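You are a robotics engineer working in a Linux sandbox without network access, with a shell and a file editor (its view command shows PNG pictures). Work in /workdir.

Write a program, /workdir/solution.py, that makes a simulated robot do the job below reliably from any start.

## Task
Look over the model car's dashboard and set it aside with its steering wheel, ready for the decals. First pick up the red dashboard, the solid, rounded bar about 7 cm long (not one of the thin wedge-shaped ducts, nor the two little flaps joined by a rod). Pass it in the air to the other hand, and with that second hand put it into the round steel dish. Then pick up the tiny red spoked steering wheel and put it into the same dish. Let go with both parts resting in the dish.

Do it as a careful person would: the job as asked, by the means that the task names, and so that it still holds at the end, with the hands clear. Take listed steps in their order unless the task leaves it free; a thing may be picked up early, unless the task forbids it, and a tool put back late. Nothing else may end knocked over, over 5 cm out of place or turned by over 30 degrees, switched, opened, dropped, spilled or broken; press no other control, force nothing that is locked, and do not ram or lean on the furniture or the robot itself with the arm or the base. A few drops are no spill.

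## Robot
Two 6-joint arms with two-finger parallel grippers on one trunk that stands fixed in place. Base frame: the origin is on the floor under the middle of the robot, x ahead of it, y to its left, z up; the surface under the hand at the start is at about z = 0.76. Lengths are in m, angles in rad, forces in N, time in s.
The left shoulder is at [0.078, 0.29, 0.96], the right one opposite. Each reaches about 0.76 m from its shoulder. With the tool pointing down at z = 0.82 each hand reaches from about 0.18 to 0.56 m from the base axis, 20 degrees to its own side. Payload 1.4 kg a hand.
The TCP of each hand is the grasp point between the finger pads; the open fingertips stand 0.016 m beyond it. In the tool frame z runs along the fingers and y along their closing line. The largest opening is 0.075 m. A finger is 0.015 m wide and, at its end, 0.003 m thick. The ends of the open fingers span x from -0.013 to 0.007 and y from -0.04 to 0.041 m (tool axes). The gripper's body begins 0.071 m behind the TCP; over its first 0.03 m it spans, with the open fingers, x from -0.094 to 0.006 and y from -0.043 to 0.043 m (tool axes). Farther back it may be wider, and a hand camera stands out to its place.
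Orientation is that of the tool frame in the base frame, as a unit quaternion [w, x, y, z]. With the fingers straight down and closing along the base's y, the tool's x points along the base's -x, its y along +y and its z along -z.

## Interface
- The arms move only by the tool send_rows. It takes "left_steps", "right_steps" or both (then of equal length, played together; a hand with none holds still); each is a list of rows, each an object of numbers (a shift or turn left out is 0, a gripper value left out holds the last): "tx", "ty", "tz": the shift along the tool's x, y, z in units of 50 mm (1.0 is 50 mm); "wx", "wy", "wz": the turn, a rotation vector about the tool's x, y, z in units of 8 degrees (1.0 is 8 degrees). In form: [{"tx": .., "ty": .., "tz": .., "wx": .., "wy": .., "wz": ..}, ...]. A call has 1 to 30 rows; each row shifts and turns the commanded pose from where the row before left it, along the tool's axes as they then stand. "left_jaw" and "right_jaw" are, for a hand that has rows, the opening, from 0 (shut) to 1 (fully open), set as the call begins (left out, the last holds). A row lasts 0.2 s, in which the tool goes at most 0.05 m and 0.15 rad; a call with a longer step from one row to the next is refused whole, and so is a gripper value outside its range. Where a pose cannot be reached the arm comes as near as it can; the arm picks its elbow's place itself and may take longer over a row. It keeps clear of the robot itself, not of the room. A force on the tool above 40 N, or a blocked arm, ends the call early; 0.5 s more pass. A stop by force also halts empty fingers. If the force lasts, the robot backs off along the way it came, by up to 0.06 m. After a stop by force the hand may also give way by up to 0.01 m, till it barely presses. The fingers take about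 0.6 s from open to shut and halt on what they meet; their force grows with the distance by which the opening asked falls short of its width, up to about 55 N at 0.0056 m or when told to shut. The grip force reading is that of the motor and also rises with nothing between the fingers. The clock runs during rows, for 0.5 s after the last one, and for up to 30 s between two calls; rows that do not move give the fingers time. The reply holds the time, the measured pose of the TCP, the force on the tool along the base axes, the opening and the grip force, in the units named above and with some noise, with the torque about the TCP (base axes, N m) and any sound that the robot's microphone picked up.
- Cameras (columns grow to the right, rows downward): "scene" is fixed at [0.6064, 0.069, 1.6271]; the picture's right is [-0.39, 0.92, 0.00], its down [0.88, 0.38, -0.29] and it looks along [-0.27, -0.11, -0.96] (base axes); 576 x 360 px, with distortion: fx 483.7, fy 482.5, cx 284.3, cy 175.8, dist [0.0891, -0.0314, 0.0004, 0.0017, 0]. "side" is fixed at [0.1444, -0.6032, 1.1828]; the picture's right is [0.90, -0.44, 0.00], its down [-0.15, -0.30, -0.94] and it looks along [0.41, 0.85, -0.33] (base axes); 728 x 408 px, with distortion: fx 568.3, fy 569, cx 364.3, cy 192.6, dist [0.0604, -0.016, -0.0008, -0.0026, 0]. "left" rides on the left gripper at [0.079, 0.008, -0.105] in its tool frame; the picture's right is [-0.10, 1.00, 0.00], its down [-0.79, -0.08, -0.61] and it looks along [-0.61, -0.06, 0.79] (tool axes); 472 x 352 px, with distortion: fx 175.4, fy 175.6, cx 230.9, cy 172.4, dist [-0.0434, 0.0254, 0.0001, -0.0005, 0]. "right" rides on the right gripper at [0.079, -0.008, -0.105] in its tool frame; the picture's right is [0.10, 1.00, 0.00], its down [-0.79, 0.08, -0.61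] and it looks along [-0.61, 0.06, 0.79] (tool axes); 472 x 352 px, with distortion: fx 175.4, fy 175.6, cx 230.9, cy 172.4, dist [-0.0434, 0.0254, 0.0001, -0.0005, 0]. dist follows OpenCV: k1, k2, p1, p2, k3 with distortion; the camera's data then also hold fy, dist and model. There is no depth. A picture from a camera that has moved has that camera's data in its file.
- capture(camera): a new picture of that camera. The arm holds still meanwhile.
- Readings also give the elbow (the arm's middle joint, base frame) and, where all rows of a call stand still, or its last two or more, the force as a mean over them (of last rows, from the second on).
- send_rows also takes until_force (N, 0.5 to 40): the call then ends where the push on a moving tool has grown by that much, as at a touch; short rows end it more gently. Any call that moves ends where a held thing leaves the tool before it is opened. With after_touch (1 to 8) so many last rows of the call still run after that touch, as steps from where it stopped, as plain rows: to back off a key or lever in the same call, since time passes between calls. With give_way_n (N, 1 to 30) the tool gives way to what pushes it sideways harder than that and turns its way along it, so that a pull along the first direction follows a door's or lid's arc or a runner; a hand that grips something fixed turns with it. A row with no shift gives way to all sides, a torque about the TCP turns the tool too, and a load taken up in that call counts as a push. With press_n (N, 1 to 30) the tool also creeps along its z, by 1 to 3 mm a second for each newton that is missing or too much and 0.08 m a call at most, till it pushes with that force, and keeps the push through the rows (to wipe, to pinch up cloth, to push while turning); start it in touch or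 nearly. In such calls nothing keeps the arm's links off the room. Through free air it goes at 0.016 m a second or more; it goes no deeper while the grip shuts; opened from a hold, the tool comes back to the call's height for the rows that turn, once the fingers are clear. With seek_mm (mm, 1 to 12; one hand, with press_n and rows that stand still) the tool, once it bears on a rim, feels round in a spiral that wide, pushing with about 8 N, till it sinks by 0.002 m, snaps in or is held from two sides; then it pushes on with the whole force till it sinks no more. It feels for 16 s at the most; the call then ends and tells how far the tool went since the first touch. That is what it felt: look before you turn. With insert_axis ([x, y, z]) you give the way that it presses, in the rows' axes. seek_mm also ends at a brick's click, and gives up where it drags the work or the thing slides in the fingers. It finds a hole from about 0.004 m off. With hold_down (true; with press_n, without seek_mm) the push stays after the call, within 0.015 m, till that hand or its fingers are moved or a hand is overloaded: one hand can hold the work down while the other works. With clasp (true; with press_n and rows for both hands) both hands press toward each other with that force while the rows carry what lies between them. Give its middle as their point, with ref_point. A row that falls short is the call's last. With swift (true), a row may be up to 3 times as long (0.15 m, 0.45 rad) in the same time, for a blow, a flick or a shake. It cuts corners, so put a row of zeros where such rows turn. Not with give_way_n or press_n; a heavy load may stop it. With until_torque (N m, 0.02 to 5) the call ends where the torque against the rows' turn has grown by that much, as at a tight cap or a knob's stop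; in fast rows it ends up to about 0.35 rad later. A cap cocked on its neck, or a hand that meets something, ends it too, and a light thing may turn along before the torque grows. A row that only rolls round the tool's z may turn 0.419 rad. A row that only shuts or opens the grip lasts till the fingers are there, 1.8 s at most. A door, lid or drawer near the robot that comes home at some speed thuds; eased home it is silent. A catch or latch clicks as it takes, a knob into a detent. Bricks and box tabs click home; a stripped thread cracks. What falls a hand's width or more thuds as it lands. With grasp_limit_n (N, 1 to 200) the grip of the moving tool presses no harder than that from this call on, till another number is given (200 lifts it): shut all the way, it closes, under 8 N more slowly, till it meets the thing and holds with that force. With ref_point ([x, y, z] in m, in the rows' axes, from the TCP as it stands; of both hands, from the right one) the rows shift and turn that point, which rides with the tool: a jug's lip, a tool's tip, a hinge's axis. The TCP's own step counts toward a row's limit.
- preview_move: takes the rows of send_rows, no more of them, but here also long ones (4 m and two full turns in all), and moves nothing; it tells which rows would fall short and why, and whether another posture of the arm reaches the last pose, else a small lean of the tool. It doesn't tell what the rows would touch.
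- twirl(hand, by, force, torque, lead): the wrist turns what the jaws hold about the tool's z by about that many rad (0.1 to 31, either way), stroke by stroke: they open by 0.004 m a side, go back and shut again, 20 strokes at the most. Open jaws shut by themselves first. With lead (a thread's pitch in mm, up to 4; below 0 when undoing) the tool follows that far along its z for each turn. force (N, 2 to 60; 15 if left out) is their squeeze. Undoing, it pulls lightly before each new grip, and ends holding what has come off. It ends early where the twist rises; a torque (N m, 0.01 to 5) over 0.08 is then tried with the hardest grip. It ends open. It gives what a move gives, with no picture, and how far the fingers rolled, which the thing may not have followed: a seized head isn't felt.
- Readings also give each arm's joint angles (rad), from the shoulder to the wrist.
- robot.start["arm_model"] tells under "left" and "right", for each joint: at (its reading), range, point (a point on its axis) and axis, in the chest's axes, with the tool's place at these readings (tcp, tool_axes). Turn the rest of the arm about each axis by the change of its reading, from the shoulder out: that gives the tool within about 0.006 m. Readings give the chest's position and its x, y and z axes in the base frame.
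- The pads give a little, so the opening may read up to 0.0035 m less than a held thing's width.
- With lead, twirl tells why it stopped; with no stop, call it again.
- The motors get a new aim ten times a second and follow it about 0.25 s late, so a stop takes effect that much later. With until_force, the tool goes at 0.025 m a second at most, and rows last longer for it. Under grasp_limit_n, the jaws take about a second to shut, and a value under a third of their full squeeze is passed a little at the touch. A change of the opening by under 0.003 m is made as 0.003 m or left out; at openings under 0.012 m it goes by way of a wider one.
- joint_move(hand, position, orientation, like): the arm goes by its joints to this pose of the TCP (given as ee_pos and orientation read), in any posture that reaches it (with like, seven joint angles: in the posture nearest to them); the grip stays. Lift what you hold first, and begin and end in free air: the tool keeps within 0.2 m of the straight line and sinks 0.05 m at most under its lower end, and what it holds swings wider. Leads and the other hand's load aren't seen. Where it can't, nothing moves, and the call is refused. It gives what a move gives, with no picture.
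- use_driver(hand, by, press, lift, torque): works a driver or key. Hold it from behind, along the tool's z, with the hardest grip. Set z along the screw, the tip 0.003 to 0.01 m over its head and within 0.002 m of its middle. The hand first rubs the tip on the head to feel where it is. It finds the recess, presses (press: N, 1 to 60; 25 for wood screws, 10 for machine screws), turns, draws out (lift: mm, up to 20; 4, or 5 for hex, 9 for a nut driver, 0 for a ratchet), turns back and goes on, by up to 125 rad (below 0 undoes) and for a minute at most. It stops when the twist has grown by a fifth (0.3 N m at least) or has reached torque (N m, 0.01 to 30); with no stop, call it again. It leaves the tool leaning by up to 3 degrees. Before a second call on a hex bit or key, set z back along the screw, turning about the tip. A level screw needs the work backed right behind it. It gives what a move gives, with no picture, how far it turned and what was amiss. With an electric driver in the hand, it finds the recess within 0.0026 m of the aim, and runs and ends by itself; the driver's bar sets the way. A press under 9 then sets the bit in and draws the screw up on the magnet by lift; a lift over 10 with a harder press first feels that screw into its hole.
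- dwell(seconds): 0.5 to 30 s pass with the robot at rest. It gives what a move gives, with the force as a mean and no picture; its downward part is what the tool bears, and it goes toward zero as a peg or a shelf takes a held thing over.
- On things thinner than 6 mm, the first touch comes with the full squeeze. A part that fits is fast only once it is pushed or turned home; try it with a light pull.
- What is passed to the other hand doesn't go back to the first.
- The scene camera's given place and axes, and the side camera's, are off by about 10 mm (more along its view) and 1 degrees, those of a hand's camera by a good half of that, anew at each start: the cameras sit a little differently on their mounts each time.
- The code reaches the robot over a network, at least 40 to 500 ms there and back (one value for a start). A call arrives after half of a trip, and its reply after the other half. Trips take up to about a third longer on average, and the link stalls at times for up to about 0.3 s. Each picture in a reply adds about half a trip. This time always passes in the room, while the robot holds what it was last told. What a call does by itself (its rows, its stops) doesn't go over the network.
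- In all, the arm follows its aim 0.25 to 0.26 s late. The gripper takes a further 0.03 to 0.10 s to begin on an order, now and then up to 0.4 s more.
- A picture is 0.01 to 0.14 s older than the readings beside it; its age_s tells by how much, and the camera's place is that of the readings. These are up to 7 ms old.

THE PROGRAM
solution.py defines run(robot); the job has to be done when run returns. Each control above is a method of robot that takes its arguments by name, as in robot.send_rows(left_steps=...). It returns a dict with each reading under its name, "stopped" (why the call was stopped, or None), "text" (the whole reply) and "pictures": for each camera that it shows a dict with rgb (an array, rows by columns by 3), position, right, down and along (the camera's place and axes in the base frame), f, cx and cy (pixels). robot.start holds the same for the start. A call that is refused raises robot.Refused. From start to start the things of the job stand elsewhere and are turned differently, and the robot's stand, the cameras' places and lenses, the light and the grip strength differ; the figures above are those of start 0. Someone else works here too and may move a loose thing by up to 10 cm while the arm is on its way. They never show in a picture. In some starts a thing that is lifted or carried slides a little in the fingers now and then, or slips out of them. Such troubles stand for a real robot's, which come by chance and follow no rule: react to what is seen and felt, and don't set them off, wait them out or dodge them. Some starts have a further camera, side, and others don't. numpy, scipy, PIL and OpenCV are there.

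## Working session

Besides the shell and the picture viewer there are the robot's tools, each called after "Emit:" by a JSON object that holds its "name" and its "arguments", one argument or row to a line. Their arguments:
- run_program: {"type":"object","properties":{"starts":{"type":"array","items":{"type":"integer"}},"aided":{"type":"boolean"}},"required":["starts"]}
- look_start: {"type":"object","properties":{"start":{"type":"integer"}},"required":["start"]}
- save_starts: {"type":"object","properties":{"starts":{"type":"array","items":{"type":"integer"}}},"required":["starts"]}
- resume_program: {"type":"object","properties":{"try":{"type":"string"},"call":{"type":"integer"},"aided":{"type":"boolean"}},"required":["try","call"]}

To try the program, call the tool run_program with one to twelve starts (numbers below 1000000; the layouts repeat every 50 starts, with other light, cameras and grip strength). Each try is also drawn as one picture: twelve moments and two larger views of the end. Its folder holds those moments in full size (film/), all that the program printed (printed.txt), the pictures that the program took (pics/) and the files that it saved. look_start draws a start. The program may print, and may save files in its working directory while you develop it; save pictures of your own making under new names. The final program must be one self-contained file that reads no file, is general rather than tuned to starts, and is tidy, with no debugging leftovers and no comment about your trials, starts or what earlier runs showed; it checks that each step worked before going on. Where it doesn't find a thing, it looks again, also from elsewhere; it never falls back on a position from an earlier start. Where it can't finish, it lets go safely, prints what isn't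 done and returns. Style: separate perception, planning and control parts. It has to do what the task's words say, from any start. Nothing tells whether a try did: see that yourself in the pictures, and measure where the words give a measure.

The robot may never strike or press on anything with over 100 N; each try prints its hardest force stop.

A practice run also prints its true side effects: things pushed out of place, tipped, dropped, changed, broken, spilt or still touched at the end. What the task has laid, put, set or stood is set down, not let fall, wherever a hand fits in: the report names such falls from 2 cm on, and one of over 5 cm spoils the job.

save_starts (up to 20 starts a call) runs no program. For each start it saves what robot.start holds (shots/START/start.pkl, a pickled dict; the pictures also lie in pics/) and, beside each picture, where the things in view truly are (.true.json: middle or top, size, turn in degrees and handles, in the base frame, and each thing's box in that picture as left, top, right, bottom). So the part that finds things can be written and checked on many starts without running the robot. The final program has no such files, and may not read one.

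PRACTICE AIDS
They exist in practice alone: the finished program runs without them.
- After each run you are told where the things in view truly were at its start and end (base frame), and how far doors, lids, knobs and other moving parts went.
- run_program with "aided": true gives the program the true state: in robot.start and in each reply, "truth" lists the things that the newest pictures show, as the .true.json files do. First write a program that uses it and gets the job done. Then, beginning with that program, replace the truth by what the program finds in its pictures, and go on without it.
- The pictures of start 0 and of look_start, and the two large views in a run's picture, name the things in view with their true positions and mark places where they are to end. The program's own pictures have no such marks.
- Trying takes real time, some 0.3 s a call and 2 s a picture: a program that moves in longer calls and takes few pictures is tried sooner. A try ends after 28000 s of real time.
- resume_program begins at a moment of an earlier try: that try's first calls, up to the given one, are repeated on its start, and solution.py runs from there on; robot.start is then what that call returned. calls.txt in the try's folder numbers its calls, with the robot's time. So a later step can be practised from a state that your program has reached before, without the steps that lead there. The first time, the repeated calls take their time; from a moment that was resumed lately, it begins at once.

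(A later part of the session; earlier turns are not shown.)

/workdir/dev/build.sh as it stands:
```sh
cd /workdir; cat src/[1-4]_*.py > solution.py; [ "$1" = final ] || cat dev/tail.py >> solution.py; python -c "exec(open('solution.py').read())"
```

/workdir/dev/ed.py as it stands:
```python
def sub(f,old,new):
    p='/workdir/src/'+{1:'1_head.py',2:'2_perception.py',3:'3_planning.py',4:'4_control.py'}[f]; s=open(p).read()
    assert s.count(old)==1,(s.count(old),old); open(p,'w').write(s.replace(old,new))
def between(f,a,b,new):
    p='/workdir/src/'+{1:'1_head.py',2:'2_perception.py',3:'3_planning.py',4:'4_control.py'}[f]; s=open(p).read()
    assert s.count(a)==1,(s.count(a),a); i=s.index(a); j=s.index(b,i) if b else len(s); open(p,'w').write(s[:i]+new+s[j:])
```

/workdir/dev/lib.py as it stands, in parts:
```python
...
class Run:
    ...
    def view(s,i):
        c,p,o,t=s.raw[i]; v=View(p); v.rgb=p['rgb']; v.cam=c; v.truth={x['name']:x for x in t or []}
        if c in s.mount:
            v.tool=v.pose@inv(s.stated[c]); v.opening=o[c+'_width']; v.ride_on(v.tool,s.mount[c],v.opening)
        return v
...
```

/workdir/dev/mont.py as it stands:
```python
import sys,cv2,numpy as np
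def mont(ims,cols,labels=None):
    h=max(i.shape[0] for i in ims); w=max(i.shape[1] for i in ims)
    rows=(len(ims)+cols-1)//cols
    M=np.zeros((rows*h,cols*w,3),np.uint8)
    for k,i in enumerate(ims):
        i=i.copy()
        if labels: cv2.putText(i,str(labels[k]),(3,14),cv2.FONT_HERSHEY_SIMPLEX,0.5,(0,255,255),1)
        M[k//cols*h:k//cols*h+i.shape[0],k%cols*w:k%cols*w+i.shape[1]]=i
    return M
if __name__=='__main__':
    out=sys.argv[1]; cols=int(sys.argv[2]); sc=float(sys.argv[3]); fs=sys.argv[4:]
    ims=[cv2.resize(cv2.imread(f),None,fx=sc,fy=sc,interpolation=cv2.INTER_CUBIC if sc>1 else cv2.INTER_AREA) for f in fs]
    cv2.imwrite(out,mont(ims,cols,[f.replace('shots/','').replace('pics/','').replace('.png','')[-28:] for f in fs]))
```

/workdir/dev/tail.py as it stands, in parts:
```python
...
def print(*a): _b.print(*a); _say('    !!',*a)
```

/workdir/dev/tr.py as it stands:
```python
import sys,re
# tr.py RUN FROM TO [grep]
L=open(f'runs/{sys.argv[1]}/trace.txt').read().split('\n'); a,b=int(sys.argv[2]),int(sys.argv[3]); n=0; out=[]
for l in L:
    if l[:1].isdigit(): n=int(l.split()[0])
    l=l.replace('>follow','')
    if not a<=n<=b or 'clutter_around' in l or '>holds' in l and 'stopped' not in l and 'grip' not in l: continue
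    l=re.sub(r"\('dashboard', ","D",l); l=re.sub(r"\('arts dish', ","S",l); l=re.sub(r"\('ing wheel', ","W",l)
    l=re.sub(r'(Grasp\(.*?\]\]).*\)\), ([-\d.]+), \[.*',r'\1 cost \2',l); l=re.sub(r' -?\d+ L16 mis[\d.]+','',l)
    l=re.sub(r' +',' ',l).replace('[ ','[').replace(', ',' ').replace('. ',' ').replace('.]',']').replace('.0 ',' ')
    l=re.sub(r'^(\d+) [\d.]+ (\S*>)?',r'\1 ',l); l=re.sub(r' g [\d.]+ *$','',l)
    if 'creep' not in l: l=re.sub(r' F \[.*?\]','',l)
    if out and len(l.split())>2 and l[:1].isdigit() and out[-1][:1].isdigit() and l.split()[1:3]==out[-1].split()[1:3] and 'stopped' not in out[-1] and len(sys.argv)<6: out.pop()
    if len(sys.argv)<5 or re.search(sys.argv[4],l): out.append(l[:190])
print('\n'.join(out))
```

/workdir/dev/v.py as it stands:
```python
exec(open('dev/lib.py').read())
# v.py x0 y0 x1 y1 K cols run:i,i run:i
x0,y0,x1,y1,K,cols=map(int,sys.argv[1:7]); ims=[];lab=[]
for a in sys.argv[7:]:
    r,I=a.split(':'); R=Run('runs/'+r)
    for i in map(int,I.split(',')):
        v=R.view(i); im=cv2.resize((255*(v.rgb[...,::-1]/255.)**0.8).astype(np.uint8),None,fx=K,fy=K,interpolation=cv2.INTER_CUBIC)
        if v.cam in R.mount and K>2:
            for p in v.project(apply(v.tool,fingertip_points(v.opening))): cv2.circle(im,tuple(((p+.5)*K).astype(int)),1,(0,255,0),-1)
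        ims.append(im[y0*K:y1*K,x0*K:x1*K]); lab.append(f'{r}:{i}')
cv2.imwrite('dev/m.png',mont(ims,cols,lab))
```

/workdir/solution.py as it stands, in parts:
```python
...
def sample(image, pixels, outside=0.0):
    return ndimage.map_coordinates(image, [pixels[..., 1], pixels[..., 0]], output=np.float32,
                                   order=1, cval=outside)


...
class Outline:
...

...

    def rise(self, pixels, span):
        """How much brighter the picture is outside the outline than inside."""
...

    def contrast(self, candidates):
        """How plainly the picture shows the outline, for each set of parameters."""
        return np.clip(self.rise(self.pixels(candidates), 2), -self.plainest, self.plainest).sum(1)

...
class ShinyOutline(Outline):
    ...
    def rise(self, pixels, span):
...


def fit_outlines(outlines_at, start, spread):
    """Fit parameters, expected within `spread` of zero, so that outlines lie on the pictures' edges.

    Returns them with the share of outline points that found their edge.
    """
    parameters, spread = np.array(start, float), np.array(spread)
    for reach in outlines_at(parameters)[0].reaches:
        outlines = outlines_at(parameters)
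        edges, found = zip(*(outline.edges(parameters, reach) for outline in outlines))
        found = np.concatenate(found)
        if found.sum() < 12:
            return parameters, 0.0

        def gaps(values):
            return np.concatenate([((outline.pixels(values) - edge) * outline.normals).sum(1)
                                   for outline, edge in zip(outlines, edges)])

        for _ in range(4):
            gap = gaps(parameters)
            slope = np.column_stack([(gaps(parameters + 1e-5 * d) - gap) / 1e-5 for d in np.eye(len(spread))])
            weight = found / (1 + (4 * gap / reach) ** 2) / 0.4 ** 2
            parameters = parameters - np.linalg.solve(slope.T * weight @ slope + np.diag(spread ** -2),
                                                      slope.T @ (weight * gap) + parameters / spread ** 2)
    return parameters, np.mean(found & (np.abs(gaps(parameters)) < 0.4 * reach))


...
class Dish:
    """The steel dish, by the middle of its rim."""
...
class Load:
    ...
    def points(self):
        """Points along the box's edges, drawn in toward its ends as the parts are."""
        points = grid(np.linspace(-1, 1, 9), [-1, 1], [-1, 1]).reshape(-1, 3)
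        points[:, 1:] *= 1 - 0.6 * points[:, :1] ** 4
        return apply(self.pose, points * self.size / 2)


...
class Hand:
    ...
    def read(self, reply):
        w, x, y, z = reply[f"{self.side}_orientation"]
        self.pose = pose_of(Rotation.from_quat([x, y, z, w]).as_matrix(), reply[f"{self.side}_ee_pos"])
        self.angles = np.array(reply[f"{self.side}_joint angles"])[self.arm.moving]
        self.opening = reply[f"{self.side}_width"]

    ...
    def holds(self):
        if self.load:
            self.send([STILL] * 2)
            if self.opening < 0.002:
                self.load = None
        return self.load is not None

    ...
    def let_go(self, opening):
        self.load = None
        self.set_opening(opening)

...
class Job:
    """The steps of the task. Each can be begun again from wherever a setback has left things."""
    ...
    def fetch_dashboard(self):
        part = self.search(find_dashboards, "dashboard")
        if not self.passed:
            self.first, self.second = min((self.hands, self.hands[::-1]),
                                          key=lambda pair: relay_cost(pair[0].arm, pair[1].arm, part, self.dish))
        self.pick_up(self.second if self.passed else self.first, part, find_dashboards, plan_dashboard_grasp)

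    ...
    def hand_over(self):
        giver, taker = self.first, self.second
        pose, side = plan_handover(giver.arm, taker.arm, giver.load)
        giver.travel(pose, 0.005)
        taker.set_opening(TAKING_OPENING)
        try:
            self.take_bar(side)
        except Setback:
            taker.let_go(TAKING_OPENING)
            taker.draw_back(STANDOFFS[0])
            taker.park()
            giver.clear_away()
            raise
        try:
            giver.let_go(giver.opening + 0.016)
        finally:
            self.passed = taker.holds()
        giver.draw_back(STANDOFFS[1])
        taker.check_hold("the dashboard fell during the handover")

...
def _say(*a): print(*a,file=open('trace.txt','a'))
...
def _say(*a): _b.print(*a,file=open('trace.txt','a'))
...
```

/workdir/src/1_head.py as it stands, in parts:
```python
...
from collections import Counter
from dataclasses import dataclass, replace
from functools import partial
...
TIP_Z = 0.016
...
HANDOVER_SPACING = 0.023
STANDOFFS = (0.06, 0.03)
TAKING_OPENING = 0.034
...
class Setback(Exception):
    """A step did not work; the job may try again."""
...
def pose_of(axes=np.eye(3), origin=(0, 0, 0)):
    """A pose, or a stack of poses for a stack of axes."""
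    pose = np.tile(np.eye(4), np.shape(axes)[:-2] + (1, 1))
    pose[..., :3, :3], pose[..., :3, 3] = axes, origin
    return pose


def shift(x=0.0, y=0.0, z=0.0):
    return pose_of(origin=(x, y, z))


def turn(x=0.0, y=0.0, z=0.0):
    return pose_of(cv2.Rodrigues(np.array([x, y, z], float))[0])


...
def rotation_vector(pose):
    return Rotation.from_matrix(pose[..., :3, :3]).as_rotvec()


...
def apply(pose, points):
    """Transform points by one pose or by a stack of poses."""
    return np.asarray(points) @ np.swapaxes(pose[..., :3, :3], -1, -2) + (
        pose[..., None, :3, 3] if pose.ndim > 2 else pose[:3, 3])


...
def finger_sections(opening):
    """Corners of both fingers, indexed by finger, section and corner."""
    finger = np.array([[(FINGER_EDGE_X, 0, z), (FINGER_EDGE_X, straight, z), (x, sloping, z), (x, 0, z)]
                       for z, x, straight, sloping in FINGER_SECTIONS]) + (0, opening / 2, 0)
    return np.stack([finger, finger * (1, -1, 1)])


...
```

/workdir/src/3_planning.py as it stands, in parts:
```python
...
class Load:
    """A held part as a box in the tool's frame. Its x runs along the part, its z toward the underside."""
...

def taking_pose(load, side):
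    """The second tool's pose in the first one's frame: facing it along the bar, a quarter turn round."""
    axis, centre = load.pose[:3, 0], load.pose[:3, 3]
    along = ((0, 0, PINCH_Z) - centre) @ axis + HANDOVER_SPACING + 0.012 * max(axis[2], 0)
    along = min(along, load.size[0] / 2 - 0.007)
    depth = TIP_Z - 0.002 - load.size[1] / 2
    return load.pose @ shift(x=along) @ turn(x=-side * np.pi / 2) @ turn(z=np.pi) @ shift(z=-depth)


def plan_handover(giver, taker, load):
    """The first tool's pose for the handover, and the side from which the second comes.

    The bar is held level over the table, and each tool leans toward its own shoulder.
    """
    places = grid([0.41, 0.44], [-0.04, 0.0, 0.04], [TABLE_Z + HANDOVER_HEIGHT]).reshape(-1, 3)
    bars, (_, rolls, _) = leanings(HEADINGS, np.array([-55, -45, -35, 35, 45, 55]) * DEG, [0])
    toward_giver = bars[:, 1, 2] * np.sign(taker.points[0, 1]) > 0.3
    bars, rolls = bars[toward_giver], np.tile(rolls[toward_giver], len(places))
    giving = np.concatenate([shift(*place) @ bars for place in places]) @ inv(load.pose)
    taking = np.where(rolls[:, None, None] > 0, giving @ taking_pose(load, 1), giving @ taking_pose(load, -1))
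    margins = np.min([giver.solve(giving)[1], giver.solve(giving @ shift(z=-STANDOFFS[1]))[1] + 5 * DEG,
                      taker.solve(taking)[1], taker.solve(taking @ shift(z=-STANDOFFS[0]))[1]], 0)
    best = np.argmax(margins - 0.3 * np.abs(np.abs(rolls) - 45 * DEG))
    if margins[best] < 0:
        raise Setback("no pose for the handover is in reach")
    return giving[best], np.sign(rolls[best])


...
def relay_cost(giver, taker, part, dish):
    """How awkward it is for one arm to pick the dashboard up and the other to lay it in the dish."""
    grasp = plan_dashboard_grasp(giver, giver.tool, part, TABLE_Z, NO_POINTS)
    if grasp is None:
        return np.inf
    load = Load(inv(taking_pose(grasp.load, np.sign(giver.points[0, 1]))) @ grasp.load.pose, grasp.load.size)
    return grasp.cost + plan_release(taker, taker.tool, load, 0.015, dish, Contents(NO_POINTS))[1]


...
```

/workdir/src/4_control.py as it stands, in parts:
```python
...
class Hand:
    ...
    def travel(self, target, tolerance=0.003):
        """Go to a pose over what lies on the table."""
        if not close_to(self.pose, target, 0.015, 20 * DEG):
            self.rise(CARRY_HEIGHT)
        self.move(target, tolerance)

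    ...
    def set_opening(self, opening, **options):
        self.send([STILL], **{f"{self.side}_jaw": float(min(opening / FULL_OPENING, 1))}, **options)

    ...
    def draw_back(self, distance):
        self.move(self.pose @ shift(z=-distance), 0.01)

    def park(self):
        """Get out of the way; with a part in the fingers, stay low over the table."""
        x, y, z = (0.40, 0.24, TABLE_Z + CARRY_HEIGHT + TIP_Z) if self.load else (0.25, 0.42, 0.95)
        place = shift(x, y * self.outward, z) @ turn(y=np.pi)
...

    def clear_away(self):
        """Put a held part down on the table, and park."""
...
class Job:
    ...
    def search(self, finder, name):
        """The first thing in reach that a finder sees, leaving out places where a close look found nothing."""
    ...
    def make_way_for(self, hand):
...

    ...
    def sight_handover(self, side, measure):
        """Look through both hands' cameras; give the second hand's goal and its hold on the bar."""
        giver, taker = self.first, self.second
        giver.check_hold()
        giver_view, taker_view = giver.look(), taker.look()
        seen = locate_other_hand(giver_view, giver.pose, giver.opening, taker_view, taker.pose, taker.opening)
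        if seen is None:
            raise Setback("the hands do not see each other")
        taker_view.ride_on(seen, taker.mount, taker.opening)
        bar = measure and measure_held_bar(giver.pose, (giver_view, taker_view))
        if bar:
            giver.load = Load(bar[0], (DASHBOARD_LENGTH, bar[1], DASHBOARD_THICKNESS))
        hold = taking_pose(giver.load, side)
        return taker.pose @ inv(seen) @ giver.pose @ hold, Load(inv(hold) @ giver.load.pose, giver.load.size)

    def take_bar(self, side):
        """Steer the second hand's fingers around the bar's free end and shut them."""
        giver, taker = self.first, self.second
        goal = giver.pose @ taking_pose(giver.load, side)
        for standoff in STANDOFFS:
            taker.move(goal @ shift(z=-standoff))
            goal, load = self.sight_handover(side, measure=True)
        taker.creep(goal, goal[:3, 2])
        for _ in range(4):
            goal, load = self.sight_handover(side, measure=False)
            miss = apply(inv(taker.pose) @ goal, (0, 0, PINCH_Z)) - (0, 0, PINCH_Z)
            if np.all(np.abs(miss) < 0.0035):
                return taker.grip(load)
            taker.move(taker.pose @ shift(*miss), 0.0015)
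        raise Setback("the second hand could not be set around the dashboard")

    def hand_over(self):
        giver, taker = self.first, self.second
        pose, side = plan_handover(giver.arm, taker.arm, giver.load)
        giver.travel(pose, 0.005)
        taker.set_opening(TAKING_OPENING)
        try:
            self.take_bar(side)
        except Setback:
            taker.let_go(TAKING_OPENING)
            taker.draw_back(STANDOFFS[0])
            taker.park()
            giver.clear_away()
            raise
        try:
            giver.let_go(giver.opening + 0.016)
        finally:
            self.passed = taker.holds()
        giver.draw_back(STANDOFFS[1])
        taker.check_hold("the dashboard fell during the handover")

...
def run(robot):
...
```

```bash
cd /workdir && python - <<'E'
exec(open('/workdir/dev/ed.py').read())
between(2,'''    def rise(self, pixels, span):
        """How much''','''
    def contrast(''','''    def step(self, image, pixels, span):
        return sample(image, pixels + span * self.normals) - sample(image, pixels - span * self.normals)

    def rise(self, pixels, span):
        """How much brighter the picture is outside the outline than inside."""
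        return self.step(self.view.tone, pixels, span)
''')
between(2,'''        return np.abs(sample(self.view.detail''','''

def fit_outlines''','''        return np.abs(self.step(self.view.detail, pixels, span))
''')
sub(4,'''        if not self.first:
''','''        if not self.passed:
''')
sub(4,'''        giver.let_go(giver.opening + 0.016)
        self.passed = taker.holds()
''','''        try:
            giver.let_go(giver.opening + 0.016)
        finally:
            self.passed = taker.holds()
''')
E
cat > dev/fault2.py <<'E'
_rc=relay_cost
def relay_cost(giver,taker,part,dish): return _rc(giver,taker,part,dish)+(1000 if giver.points[0,1]>0 else 0)
_rng=np.random.default_rng(); _lay=Job.lay_in_dish; _pick=Job.pick_up; _n=Counter()
def _off():
    a=_rng.uniform(1.2,5.1); d=_rng.uniform(.05,.1)*np.array([np.cos(a),np.sin(a)]); _say('    !! offset',d); return d
def _l(self,hand):
    _n['dish']+=1
    if _n['dish']<3: self.dish=Dish(self.dish.rim+np.append(_off(),0))
    return _lay(self,hand)
def _p(self,hand,part,finder,planner):
    if finder is not find_dashboards:
        _n['wheel']+=1
        if _n['wheel']<2: part.centre=part.centre+_off()
    return _pick(self,hand,part,finder,planner)
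Job.lay_in_dish=_l; Job.pick_up=_p
E
sh dev/build.sh; cat dev/fault2.py >> solution.py
```

```text
(no output)
```

Emit:
{"name": "run_program", "arguments": {
  "starts": [105,114,104,107],
  "aided": true
}}

```text
start 105: the program ran to its end; ended at 317 s after 185 calls; force stops 0; side effects: none; picture: runs/015_start105/film.png
truly, at the start (base frame, m): red dashboard middle [0.432, 0.015, 0.765], turned -16.0 degrees; steel parts dish middle [0.531, -0.12, 0.768], turned 134.0 degrees; red steering wheel middle [0.477, -0.331, 0.762], turned -173.0 degrees; grey sanding stick middle [0.515, 0.4, 0.762], turned -86.0 degrees; tweezers leaf middle [0.501, -0.3, 0.763], turned to -0.0 degrees (shut 0.0, open 4.0); steel tweezers middle [0.506, -0.3, 0.764], turned -90.0 degrees; steel paint stirrer middle [0.582, 0.578, 0.761], turned 0.0 degrees; yellow cement brush middle [0.601, 0.606, 0.763], turned 3.0 degrees; wide green paintbrush middle [0.596, 0.633, 0.763], turned -2.0 degrees; turntable platter middle [0.37, 0.79, 0.789], turned to 0.0 degrees (shut 0.0, open 360.0); display turntable middle [0.359, 0.79, 0.773], turned -90.0 degrees; fine blue paintbrush middle [0.601, 0.658, 0.763], turned -6.0 degrees
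truly, at the end (base frame, m): red dashboard middle [0.534, -0.121, 0.772], turned 47.0 degrees; steel parts dish middle [0.533, -0.118, 0.768], turned 135.0 degrees; red steering wheel middle [0.523, -0.101, 0.766], turned -62.0 degrees; grey sanding stick middle [0.515, 0.4, 0.762], turned -86.0 degrees; tweezers leaf middle [0.501, -0.3, 0.763], turned to -0.0 degrees (shut 0.0, open 4.0); steel tweezers middle [0.506, -0.3, 0.764], turned -90.0 degrees; steel paint stirrer middle [0.582, 0.578, 0.761], turned 0.0 degrees; kit box lid middle [0.645, -0.482, 0.78], turned 0.0 degrees; open kit box middle [0.435, -0.765, 0.784], turned 180.0 degrees; clear window piece middle [0.488, -0.739, 0.767], turned -170.0 degrees; red body shell middle [0.395, -0.811, 0.782], turned -92.0 degrees
truly, parts that move: tweezers leaf turns from 0 (shut) to 4 (open) degrees: -0 at the start, -0 to -0 on the way, -0 at the end; turntable platter turns from 0 (shut) to 360 (open) degrees: 0 at the start, 0 to 0 on the way, 0 at the end
Both parts lie in the dish.

start 114: the program ran to its end; ended at 370 s after 212 calls; force stops 0; side effects: none; picture: runs/015_start114/film.png
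truly, at the start (base frame, m): red dashboard middle [0.423, 0.021, 0.765], turned 47.0 degrees; steel parts dish middle [0.541, -0.1, 0.768], turned 148.0 degrees; red steering wheel middle [0.407, -0.187, 0.762], turned -23.0 degrees; tweezers leaf middle [0.501, -0.3, 0.763], turned to -0.0 degrees (shut 0.0, open 4.0); steel tweezers middle [0.506, -0.3, 0.764], turned -90.0 degrees; grey sanding stick middle [0.515, 0.4, 0.762], turned -86.0 degrees; turntable platter middle [0.37, 0.79, 0.789], turned to 0.0 degrees (shut 0.0, open 360.0); display turntable middle [0.359, 0.79, 0.773], turned -90.0 degrees; red cabin tub middle [0.556, 0.052, 0.771], turned -70.0 degrees; kit box lid middle [0.645, -0.482, 0.78], turned 0.0 degrees
truly, at the end (base frame, m): red dashboard middle [0.545, -0.098, 0.772], turned 41.0 degrees; steel parts dish middle [0.546, -0.098, 0.768], turned 146.0 degrees; red steering wheel middle [0.539, -0.081, 0.766], turned 110.0 degrees; grey sanding stick middle [0.515, 0.4, 0.762], turned -86.0 degrees; tweezers leaf middle [0.501, -0.3, 0.763], turned to -0.0 degrees (shut 0.0, open 4.0); steel tweezers middle [0.506, -0.3, 0.764], turned -90.0 degrees; turntable platter middle [0.37, 0.79, 0.789], turned to 0.0 degrees (shut 0.0, open 360.0); display turntable middle [0.359, 0.79, 0.773], turned -90.0 degrees; kit box lid middle [0.645, -0.482, 0.78], turned 0.0 degrees; open kit box middle [0.435, -0.765, 0.784], turned 180.0 degrees; clear window piece middle [0.488, -0.739, 0.767], turned -170.0 degrees; red body shell middle [0.395, -0.811, 0.782], turned -92.0 degrees
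truly, parts that move: tweezers leaf turns from 0 (shut) to 4 (open) degrees: -0 at the start, -0 to -0 on the way, -0 at the end; turntable platter turns from 0 (shut) to 360 (open) degrees: 0 at the start, 0 to 0 on the way, 0 at the end
Both parts lie in the dish.

start 104: the program ran to its end; ended at 402 s after 214 calls; force stops 0; side effects: none; picture: runs/015_start104/film.png
truly, at the start (base frame, m): red dashboard middle [0.424, 0.111, 0.765], turned -141.0 degrees; steel parts dish middle [0.521, -0.079, 0.768], turned -6.0 degrees; red steering wheel middle [0.344, -0.167, 0.762], turned -22.0 degrees; red cabin tub middle [0.556, 0.102, 0.771], turned -70.0 degrees; tweezers leaf middle [0.501, -0.25, 0.763], turned to -0.0 degrees (shut 0.0, open 4.0); steel tweezers middle [0.506, -0.25, 0.764], turned -90.0 degrees; small clear bag middle [0.68, 0.038, 0.763]; red car seat middle [0.675, 0.251, 0.771], turned -150.0 degrees; left-hand red intake duct middle [0.697, 0.215, 0.765], turned -52.0 degrees; red headlamp cover pair middle [0.708, 0.025, 0.761], turned -99.0 degrees; grey sanding stick middle [0.515, 0.45, 0.762], turned -86.0 degrees
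truly, at the end (base frame, m): red dashboard middle [0.405, -0.235, 0.765], turned -175.0 degrees; steel parts dish middle [0.521, -0.079, 0.768], turned -6.0 degrees; red steering wheel middle [0.344, -0.167, 0.762], turned -22.0 degrees; grey sanding stick middle [0.515, 0.45, 0.762], turned -86.0 degrees; tweezers leaf middle [0.501, -0.25, 0.763], turned to -0.0 degrees (shut 0.0, open 4.0); steel tweezers middle [0.506, -0.25, 0.764], turned -90.0 degrees; open kit box middle [0.435, -0.715, 0.784], turned 180.0 degrees; red body shell middle [0.395, -0.761, 0.782], turned -92.0 degrees; clear window piece middle [0.488, -0.689, 0.767], turned -170.0 degrees; rear silver model wheel middle [0.463, -0.737, 0.767], turned -90.0 degrees; rear model tyre middle [0.463, -0.737, 0.767], turned -90.0 degrees; kit box lid middle [0.645, -0.432, 0.78], turned 0.0 degrees; front silver model wheel middle [0.505, -0.72, 0.765], turned -90.0 degrees; steel paint stirrer middle [0.582, 0.628, 0.761], turned 0.0 degrees
truly, parts that move: tweezers leaf turns from 0 (shut) to 4 (open) degrees: -0 at the start, -0 to -0 on the way, -0 at the end
Setback: something held the arm back.
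Setback: something held the arm back.
Setback: something held the arm back.
Setback: something held the arm back.
Setback: something held the arm back.
Not done: passing the dashboard to the other hand; putting the dashboard into the dish; putting the steering wheel into the dish.

start 107: the program ran to its end; ended at 272 s after 153 calls; force stops 0; side effects: steering wheel was dragged, not carried; picture: runs/015_start107/film.png
truly, at the start (base frame, m): red dashboard middle [0.448, 0.146, 0.765], turned -125.0 degrees; steel parts dish middle [0.539, -0.018, 0.768], turned 101.0 degrees; red steering wheel middle [0.452, 0.021, 0.762], turned -124.0 degrees; steel tweezers middle [0.506, -0.2, 0.764], turned -90.0 degrees; tweezers leaf middle [0.502, -0.2, 0.763], turned to -0.0 degrees (shut 0.0, open 4.0); grey sanding stick middle [0.515, 0.5, 0.762], turned -86.0 degrees; red cabin tub middle [0.556, 0.153, 0.771], turned -70.0 degrees; black chassis pan middle [0.717, -0.055, 0.77], turned -90.0 degrees
truly, at the end (base frame, m): red dashboard middle [0.403, -0.247, 0.77], turned -172.0 degrees; steel parts dish middle [0.549, -0.015, 0.768], turned 111.0 degrees; red steering wheel middle [0.412, -0.07, 0.762], turned -127.0 degrees; open kit box middle [0.435, -0.665, 0.784], turned -180.0 degrees; red body shell middle [0.395, -0.71, 0.782], turned -92.0 degrees; clear window piece middle [0.488, -0.639, 0.767], turned -170.0 degrees; tweezers leaf middle [0.502, -0.2, 0.763], turned to -0.0 degrees (shut 0.0, open 4.0); rear silver model wheel middle [0.463, -0.687, 0.767], turned -90.0 degrees; rear model tyre middle [0.463, -0.687, 0.767], turned -90.0 degrees; steel tweezers middle [0.506, -0.2, 0.764], turned -90.0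 degrees; front silver model wheel middle [0.505, -0.67, 0.765], turned -90.0 degrees; rear silver model wheel middle [0.501, -0.71, 0.767], turned -90.0 degrees; rear model tyre middle [0.501, -0.71, 0.767], turned -90.0 degrees; kit box lid middle [0.645, -0.382, 0.78], turned 0.0 degrees; front silver model wheel middle [0.485, -0.745, 0.765], turned -90.0 degrees; red cabin tub middle [0.556, 0.153, 0.771], turned -70.0 degrees
truly, parts that move: tweezers leaf turns from 0 (shut) to 4 (open) degrees: -0 at the start, -0 to -0 on the way, -0 at the end
Setback: something held the arm back.
Setback: something held the arm back.
Setback: something held the arm back.
Setback: something held the arm back.
Setback: something held the arm back.
Setback: stopped in row 3 (right hand): the held thing left the tool; the commanded pose is now the measured one.
Not done: passing the dashboard to the other hand; putting the dashboard into the dish; putting the steering wheel into the dish.
```

```bash
cd /workdir && sh dev/build.sh; python - <<'E'
exec(open('/workdir/dev/lib.py').read())
import re,subprocess
for s in(104,107):
    r=f'015_start{s}'; L=pickle.load(open(f'runs/{r}/log.pkl','rb')); n=0; I=[]
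    for l in open(f'runs/{r}/trace.txt'):
        if l[0].isdigit(): n=int(l.split()[0])
        elif 'held the arm' in l: I.append(n)
    print(I); i=I[0]
    print(subprocess.run(['python','dev/tr.py',r,str(i-7),str(i),'.','all'],capture_output=True,text=True).stdout)
    for k in range(i-5,i+1):
        o=L[k][2]
        if L[k][0]=='send_rows': print(k,np.degrees(o['right_joint angles']).round(),o['right_contact_force'],o['right_wrist_torque'],o['text'].split('\n')[0][:200])
E
```

```text
[168, 171, 177, 180, 185]
161 take_bar l 7 [[460.7 -60.6 797.6] ypr[45 -5 126]] w 33.3
162 take_bar l 6 [[462.5 -61.2 796.9] ypr[46 -5 127]] w 33.3
163 take_bar l 6 [[463.6 -60.9 797.1] ypr[46 -6 126]] w 33.3
164 set_opening l 1 [[463.6 -60.9 797.1] ypr[46 -6 126]] w 33.3
165 draw_back l 12 [[418.8 -24.9 811.5] ypr[45 -5 130]] w 33.3
166 draw_back l 8 [[417.3 -22.3 814.6] ypr[46 -6 130]] w 33.3
167 draw_back l 7 [[417.7 -20.6 815.8] ypr[46 -6 130]] w 33.3
168 draw_back l 5 [[416.2 -18.4 814.6] ypr[47 -7 131]] w 33.7
 !! Setback: something held the arm back.

163 [17. 44.  0. 95. 12. 57. -7.] [9.2, -11.6, -9.4] [0.08, 0.22, 0.23] time: 291.4
164 [17. 44.  0. 95. 12. 57. -7.] [8.4, -12.3, -9.3] [0.11, 0.23, 0.23] time: 292.4
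165 [20. 44.  0. 95. 15. 47. -4.] [6.3, -5.4, -5.5] [-0.01, -0.01, 0.07] time: 295.5
166 [20. 44.  0. 95. 15. 46. -3.] [5.5, -5.7, -4.6] [-0.05, 0.03, -0.01] time: 297.9
167 [20. 44.  0. 95. 15. 46. -3.] [6.3, -5.1, -4.0] [-0.02, 0.09, 0.06] time: 300.0
168 [20. 44.  0. 95. 15. 46. -3.] [5.3, -4.0, -5.1] [0.05, 0.03, 0.06] time: 301.7
[116, 120, 126, 131, 136]
109 take_bar l 6 [[445.7 -59.4 799.1] ypr[40 -5 132]] w 33.6
110 take_bar l 6 [[447 -60.5 797.8] ypr[40 -5 132]] w 33.6
111 take_bar l 6 [[448.1 -60.3 797.7] ypr[40 -5 132]] w 33.6
112 set_opening l 1 [[448.1 -60.4 797.7] ypr[40 -5 132]] w 33.6
113 draw_back l 12 [[408 -24.9 816.6] ypr[39 -4 136]] w 33.6
114 draw_back l 8 [[405.9 -21.4 820.9] ypr[39 -4 136]] w 33.4
115 draw_back l 7 [[406.3 -20.4 822.2] ypr[40 -5 136]] w 33.2
116 draw_back l 4 [[405.5 -19.2 820.9] ypr[40 -5 136]] w 33.6
 !! Setback: something held the arm back.

111 [18. 44.  0. 95. 14. 54. -6.] [5.9, -11.6, -7.8] [0.19, -0.08, 0.17] time: 183.2
112 [18. 44.  0. 95. 14. 54. -6.] [6.0, -10.8, -8.2] [0.19, -0.1, 0.16] time: 183.9
113 [21. 44.  0. 95. 17. 45. -3.] [4.4, -3.1, -5.0] [0.0, -0.09, 0.06] time: 186.9
114 [21. 44.  0. 95. 17. 43. -2.] [4.2, -3.2, -3.9] [-0.04, 0.01, 0.02] time: 189.1
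115 [21. 44.  0. 95. 17. 43. -2.] [4.1, -3.2, -3.1] [-0.05, 0.03, 0.05] time: 191.1
116 [21. 44.  0. 95. 17. 43. -2.] [4.0, -2.9, -4.8] [0.09, 0.08, 0.04] time: 192.5
```

```bash
cd /workdir && python dev/tr.py 015_start107 30 112 | sed 's/ S\[.*//' | awk '/plan_handover/{p=1} p' | head -32; python dev/tr.py 015_start104 30 150 | sed 's/ S\[.*//' | awk '/plan_handover/{p=1} p' | head -16; ls runs/015_start107/film
```

```text
 plan_handover ([[413.9 -9.3 828.9] ypr[-156 24 129]] -1.0000)
58 travel r 24 [[414.8 -9.6 828.5] ypr[-157 24 130]] w 11.8
59 set_opening l 1 [[249 419.1 950.3] ypr[180 0 180]] w 33.6
62 take_bar l 6 [[361.6 14.2 866 ] ypr[49 0 135]] w 33.6
64 right [D[418 9 816] -130 44)
65 left [D[418 9 816] -130 44)
 fit_fingers ([[-1.9 -1.6 -1.7] ypr[-3 3 -0]] 0.7000)
 locate_other_hand [[357.7 14.8 866.1] ypr[54 -0 134]]
 measure_held_bar ([[-8.4 -0.6 17.2] ypr[4 27 2]] 0.0111)
66 take_bar l 13 [[383.7 6.5 844.6] ypr[38 -3 135]] w 33.6
68 right [D[418 9 816] -130 44)
69 left [D[418 9 816] -130 44)
 fit_fingers ([[-0.4 -4.1 -5.3] ypr[-5 1 -0]] 0.7589)
 locate_other_hand [[378.6 11.8 845.5] ypr[42 0 135]]
 measure_held_bar ([[-7.7 0.5 16.5] ypr[4 21 1]] 0.0087)
83 creep l 5 [[399.9 -12.5 827.1] ypr[38 -3 134]] F [-3 3.8 5.2] w 33.6
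85 right [D[433 -4 810] -132 41)
86 left [D[433 -4 810] -132 41)
 fit_fingers ([[2.1 -6 -8 ] ypr[-6 2 0]] 0.7463)
 locate_other_hand [[394.5 -3 828.5] ypr[43 -1 134]]
90 take_bar l 5 [[411.2 -24.7 819.6] ypr[38 -4 134]] w 33.6
92 right [D[446 -16 802] -134 37)
93 left [D[446 -16 802] -134 37)
 fit_fingers ([[1.2 -4.6 -8.1] ypr[-5 7 1]] 0.7385)
 locate_other_hand [[405.4 -16.4 822 ] ypr[46 -5 134]]
97 take_bar l 6 [[422.1 -35.9 811.9] ypr[39 -4 133]] w 33.6
99 right [D[459 -29 795] -135 34)
100 left [D[459 -29 795] -135 34)
 fit_fingers ([[1.6 -4.3 -9.2] ypr[-5 7 1]] 0.7460)
 locate_other_hand [[416.2 -26.9 815.2] ypr[47 -5 133]]
104 take_bar l 5 [[433.3 -47.8 803.4] ypr[39 -4 132]] w 33.6
106 right [D[471 -42 787] -137 31)
 plan_handover ([[413.9 -9.3 828.9] ypr[-156 24 129]] -1.0000)
109 rise r 6 [[479 148 813.6] ypr[-133 36 180]] w 12.2
110 travel r 28 [[413.7 -10.6 826.7] ypr[-156 24 130]] w 12.2
111 set_opening l 1 [[248.7 420.3 950.1] ypr[180 -0 180]] w 33.7
115 take_bar l 6 [[360.6 12.7 866 ] ypr[50 0 135]] w 33.7
117 right [D[410 14 818] -124 41)
118 left [D[410 14 818] -124 41)
 fit_fingers ([[-6.8 14 1.7] ypr[-1 2 7]] 0.6237)
 locate_other_hand [[365.7 0.5 875.1] ypr[52 -0 142]]
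 measure_held_bar ([[-5.2 -0.3 16.1] ypr[4 29 2]] 0.0108)
119 take_bar l 15 [[375.6 13.5 838.2] ypr[42 -1 129]] w 33.7
121 right [D[410 14 818] -124 41)
122 left [D[410 14 818] -124 41)
 fit_fingers ([[-7.3 11.7 1.8] ypr[-3 2 6]] 0.6899)
 locate_other_hand [[377 2.4 846.2] ypr[45 -1 134]]
 measure_held_bar ([[-3.5 0.6 15.6] ypr[-0 33 -0]] 0.0120)
00_0s.png
01_16s.png
02_30s.png
03_55s.png
04_74s.png
05_93s.png
06_116s.png
07_138s.png
08_165s.png
09_205s.png
10_243s.png
11_272s.png
```

View /workdir/runs/015_start107/film.png

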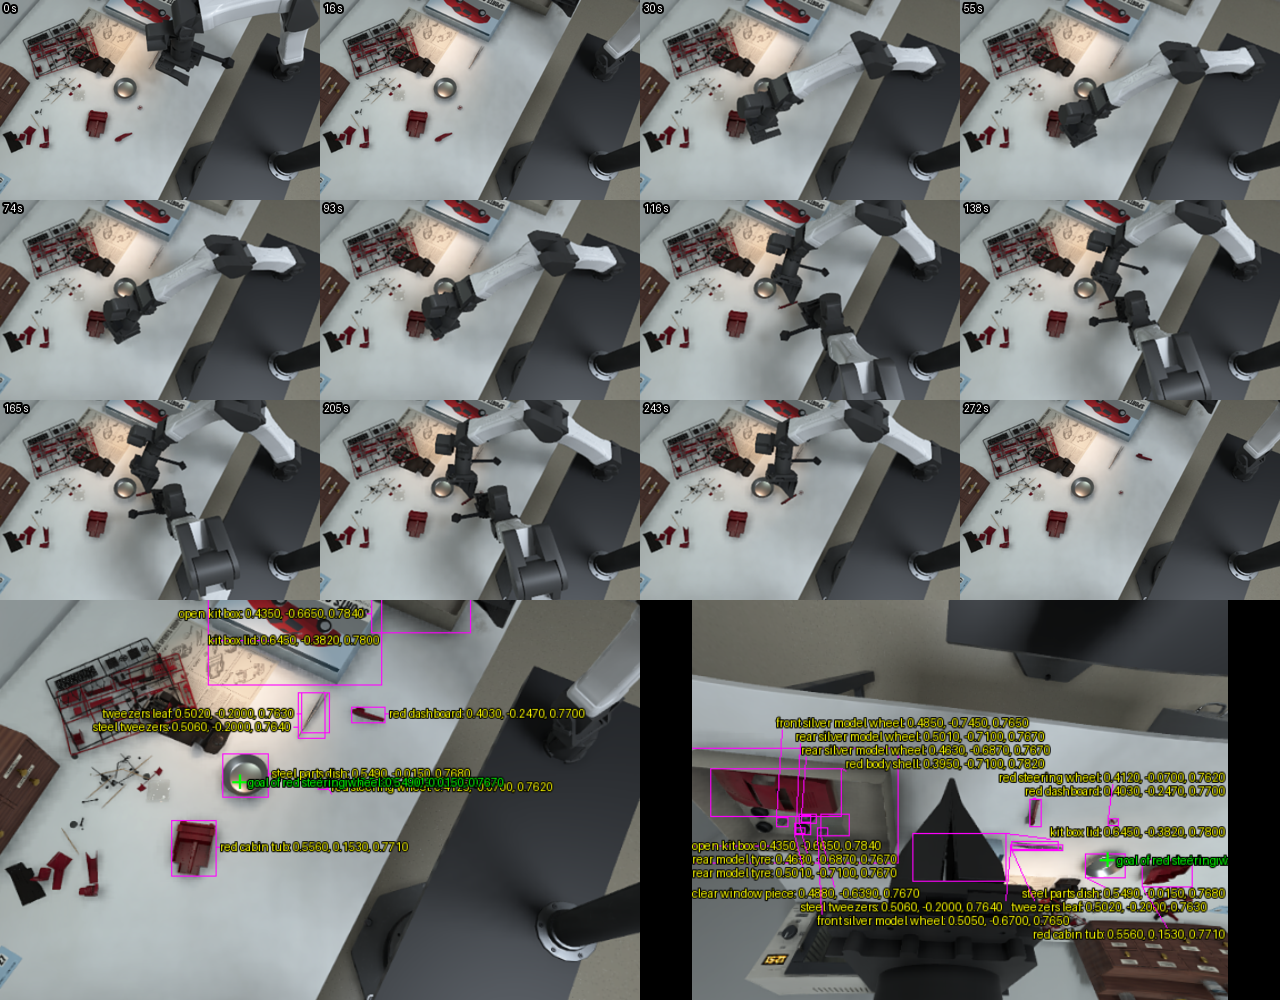

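```bash
cd /workdir && python dev/v.py 120 50 330 220 2 3 015_start107:68,85,92,69,86,93; python - <<'E'
exec(open('/workdir/dev/lib.py').read())
import re
def dense(op):
    s=finger_sections(op); p=np.linspace(s[:,:-1],s[:,1:],25); return np.linspace(p,np.roll(p,1,-2),8).reshape(-1,3)
for r in sorted(glob.glob('runs/01[0-5]*')):
    T=open(r+'/trace.txt').read(); m=re.findall(r'measure_held_bar \(\[\[(.*?)\] ypr\[(.*?)\]\], ([\d.]+)',T); side=float(re.search(r'plan_handover.*, ([-\d.]+)\)',T)[1])
    if len(m)<2: continue
    c,e,w=m[1]; P=pose_of(Rotation.from_euler('ZYX',np.fromstring(e,sep=' '),degrees=True).as_matrix(),np.fromstring(c,sep=' ')/1000)
    h=taking_pose(Load(P,(.067,float(w),.008)),side); d,i=cKDTree(dense(.012)).query(apply(h,dense(.034))); k=d.argmin()
    if d[k]<.008: print(r[5:],c,'|',e,w,'along',round((inv(P)@h)[0,3]*1000),'gap',round(d[k]*1000,1),(dense(.012)[i[k]]*1000).round())
E
```

```text
010_start15  8.  -3.8 12.5 |  1. 19.  0. 0.0200 along 15 gap 3.3 [  6. -14. -13.]
011_start17 -4.5 -1.7 13.3 | 11.  3.  0. 0.0085 along 26 gap 7.4 [ 6.  8. -8.]
011_start65  6.1 -4.3 12.9 |  3. 19.  1. 0.0201 along 17 gap 3.7 [  6. -14. -13.]
012_start50  1.  -0.7 13.4 | 10. 10.  2. 0.0097 along 22 gap 6.1 [ 6.  9. -9.]
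012_start51  3.8 -3.8 12.  |  3. 18.  1. 0.0190 along 19 gap 3.6 [  6. -12. -14.]
012_start52  1.5 -1.3 11.6 |  1. 23.  0. 0.0131 along 21 gap 0.4 [  6. -16. -16.]
012_start54 -4.5 -1.2 13.1 | 11.  2.  0. 0.0084 along 27 gap 7.8 [ 6.  9. -7.]
012_start55 10.1 -3.9 11.5 |  2. 10.  0. 0.0220 along 13 gap 7.1 [ 6.  9. -9.]
013_start59 -4.3 -1.1 13.7 | 11.  6.  1. 0.0083 along 27 gap 6.5 [ 6.  9. -8.]
013_start60  0.6 -1.8 13.2 | 10.  2.  0. 0.0102 along 23 gap 8.0 [  6.  14. -11.]
014_start64 -0.7 -0.6 12.3 | 9. 5. 1. 0.0103 along 24 gap 7.9 [ 6.  9. -9.]
014_start66 -1.  -0.9 12.6 | 10. 10.  2. 0.0103 along 24 gap 5.9 [  6.   9. -10.]
015_start104 -3.5  0.6 15.6 | -0. 33. -0. 0.0120 along 27 gap 0.4 [  0.  14. -15.]
015_start105  6.  -1.3  9.8 | -8. 17. -2. 0.0186 along 16 gap 2.4 [  6. -14. -11.]
015_start107 -7.7  0.5 16.5 |  4. 21.  1. 0.0087 along 27 gap 0.3 [  6.  11. -12.]
015_start114  3.6 -0.5 11.1 | -8. 12. -2. 0.0197 along 19 gap 4.6 [  6. -13. -10.]
```

View /workdir/dev/m.png

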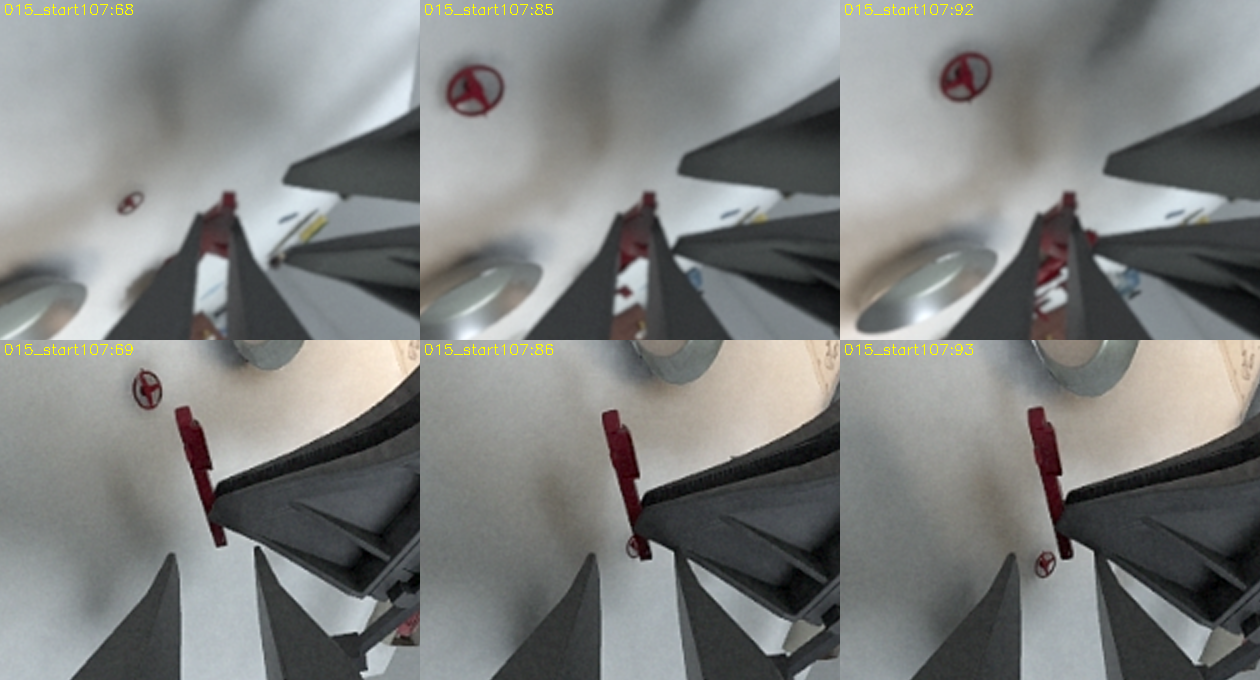

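```bash
cd /workdir && python - <<'E'
exec(open('/workdir/dev/ed.py').read())
between(3,'def taking_pose(load, side):','''

def plan_handover''','''def plan_taking(load, side):
    """The second tool's pose in the first one's frame, and its hold on the bar.

    It faces the first along the bar, a quarter turn round. Where the first hand's fingers lean over the
    free end it keeps farther out, and if need be goes in askew; the bar then lines up with its pads.
    """
    axis, centre = load.pose[:3, 0], load.pose[:3, 3]
    spacing = HANDOVER_SPACING + max(-axis[2] * TAKING_OPENING / 2, 0.012 * axis[2])
    along = min((spacing - centre[0]) / axis[0], load.size[0] / 2 - 0.007)
    spare = np.clip((centre[0] + along * axis[0] + 0.002 - HANDOVER_SPACING) / (TAKING_OPENING / 2), 0, 1)
    askew = min(np.arcsin(axis[2]) + np.arcsin(spare), 0)
    depth = TIP_Z - 0.002 - load.size[1] / 2
    across = turn(x=-side * np.pi / 2) @ turn(z=np.pi) @ shift(z=-depth)
    return load.pose @ shift(x=along) @ turn(y=askew) @ across, Load(inv(shift(x=along) @ across), load.size)
''')
sub(3,'''np.where(rolls[:, None, None] > 0, giving @ taking_pose(load, 1), giving @ taking_pose(load, -1))''','''giving @ np.where(rolls[:, None, None] > 0, plan_taking(load, 1)[0], plan_taking(load, -1)[0])''')
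sub(3,'''    load = Load(inv(taking_pose(grasp.load, np.sign(giver.points[0, 1]))) @ grasp.load.pose, grasp.load.size)
''','''    _, load = plan_taking(grasp.load, np.sign(giver.points[0, 1]))
''')
sub(4,'''        hold = taking_pose(giver.load, side)
        return taker.pose @ inv(seen) @ giver.pose @ hold, Load(inv(hold) @ giver.load.pose, giver.load.size)
''','''        pose, load = plan_taking(giver.load, side)
        return taker.pose @ inv(seen) @ giver.pose @ pose, load
''')
sub(4,'''        goal = giver.pose @ taking_pose(giver.load, side)
''','''        offered = giver.pose
        goal = offered @ plan_taking(giver.load, side)[0]
''')
sub(4,'''            miss = apply(inv(taker.pose) @ goal''','''            if norm((giver.pose - offered)[:3, 3]) > 0.012:
                raise Setback("the second hand pushed the first aside")
            miss = apply(inv(taker.pose) @ goal''')
between(4,'    def hand_over(self):','''        try:
            giver.let_go(''','''    def hand_over(self):
        """Pass the bar in the air. If that fails, put it down so that it can be taken with a better hold."""
        giver, taker = self.first, self.second
        try:
            pose, side = plan_handover(giver.arm, taker.arm, giver.load)
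            self.make_way_for(giver)
            giver.travel(pose, 0.005)
            taker.set_opening(TAKING_OPENING)
            self.take_bar(side)
        except Setback:
            with suppress(Setback):
                taker.let_go(TAKING_OPENING)
                taker.draw_back(STANDOFFS[0])
            taker.park()
            giver.clear_away()
            raise
''')
sub(1,'''from dataclasses import''','''from contextlib import suppress
from dataclasses import''')
E
cat > dev/h12.py <<'E'
exec(open('/workdir/dev/lib.py').read())
import re
def dense(op):
    s=finger_sections(op); p=np.linspace(s[:,:-1],s[:,1:],25); return np.linspace(p,np.roll(p,1,-2),8).reshape(-1,3)
for r in sys.argv[1:]:
    T=open(r+'/trace.txt').read(); m=re.findall(r'measure_held_bar \(\[\[(.*?)\] ypr\[(.*?)\]\], ([\d.]+)',T); side=float(re.search(r'plan_handover.*, ([-\d.]+)\)',T)[1])
    if len(m)<2: continue
    c,e,w=m[1]; P=pose_of(Rotation.from_euler('ZYX',np.fromstring(e,sep=' '),degrees=True).as_matrix(),np.fromstring(c,sep=' ')/1000)
    h,l=plan_taking(Load(P,(.067,float(w),.008)),side); d=cKDTree(dense(.012)).query(apply(h,dense(.034)))[0].min()
    G=np.array([np.fromstring(x,sep=' ') for x in re.findall(r'sight_handover>check_hold>holds \w \d+ \[\[(.*?)\]',T)])
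    print(r[9:],e,'along',round((inv(P)@h)[0,3]*1000),'askew',round(np.degrees(norm(rotation_vector(inv(h@l.pose)@P)))),'gap',round(d*1000,1),'giver moved',norm(G-G[0],axis=1).max().round(1))
E
python dev/h12.py runs/01[0125]*
```

```text
start10 3. 3. 0. along 19 askew 0 gap 10.2 giver moved 0.8
start11 10.  4.  1. along 26 askew 0 gap 9.7 giver moved 1.4
start12  7. -9. -1. along 27 askew 0 gap 12.2 giver moved 0.7
start13 2. 5. 0. along 21 askew 0 gap 10.4 giver moved 1.5
start14 3. 5. 0. along 19 askew 0 gap 10.2 giver moved 0.4
start15  1. 19.  0. along 22 askew 0 gap 9.3 giver moved 1.2
start16 10. -4. -1. along 27 askew 0 gap 10.7 giver moved 1.1
start17 11.  3.  0. along 26 askew 1 gap 7.9 giver moved 1.0
start18 9. 4. 1. along 27 askew 0 gap 9.0 giver moved 0.6
start19  -6. -11.   1. along 24 askew 0 gap 15.8 giver moved 1.0
start56 4. 1. 0. along 20 askew 0 gap 10.1 giver moved 0.8
start65  3. 19.  1. along 24 askew 0 gap 9.6 giver moved 1.1
start50 10. 10.  2. along 26 askew 0 gap 9.5 giver moved 0.6
start51  3. 18.  1. along 26 askew 0 gap 9.7 giver moved 1.8
start52  1. 23.  0. along 27 askew 6 gap 7.5 giver moved 1.6
start53  9. -3. -0. along 27 askew 0 gap 10.4 giver moved 1.1
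start54 11.  2.  0. along 27 askew 0 gap 7.9 giver moved 0.8
start55  2. 10.  0. along 16 askew 0 gap 10.2 giver moved 0.8
start57 11.  1.  0. along 26 askew 0 gap 9.0 giver moved 0.6
start58 3. 2. 0. along 19 askew 0 gap 10.2 giver moved 0.9
start104 -0. 33. -0. along 27 askew 33 gap 6.7 giver moved 83.2
start105 -8. 17. -2. along 23 askew 0 gap 9.0 giver moved 1.3
start107  4. 21.  1. along 27 askew 21 gap 4.2 giver moved 67.4
start114 -8. 12. -2. along 24 askew 0 gap 9.1 giver moved 1.5
```

```bash
cd /workdir && sed -i 's/offered)\[:3, 3\]) > 0.012/offered)[:3, 3]) > 0.009/' src/4_control.py && sh dev/build.sh; cat dev/fault2.py >> solution.py
```

```text
(no output)
```

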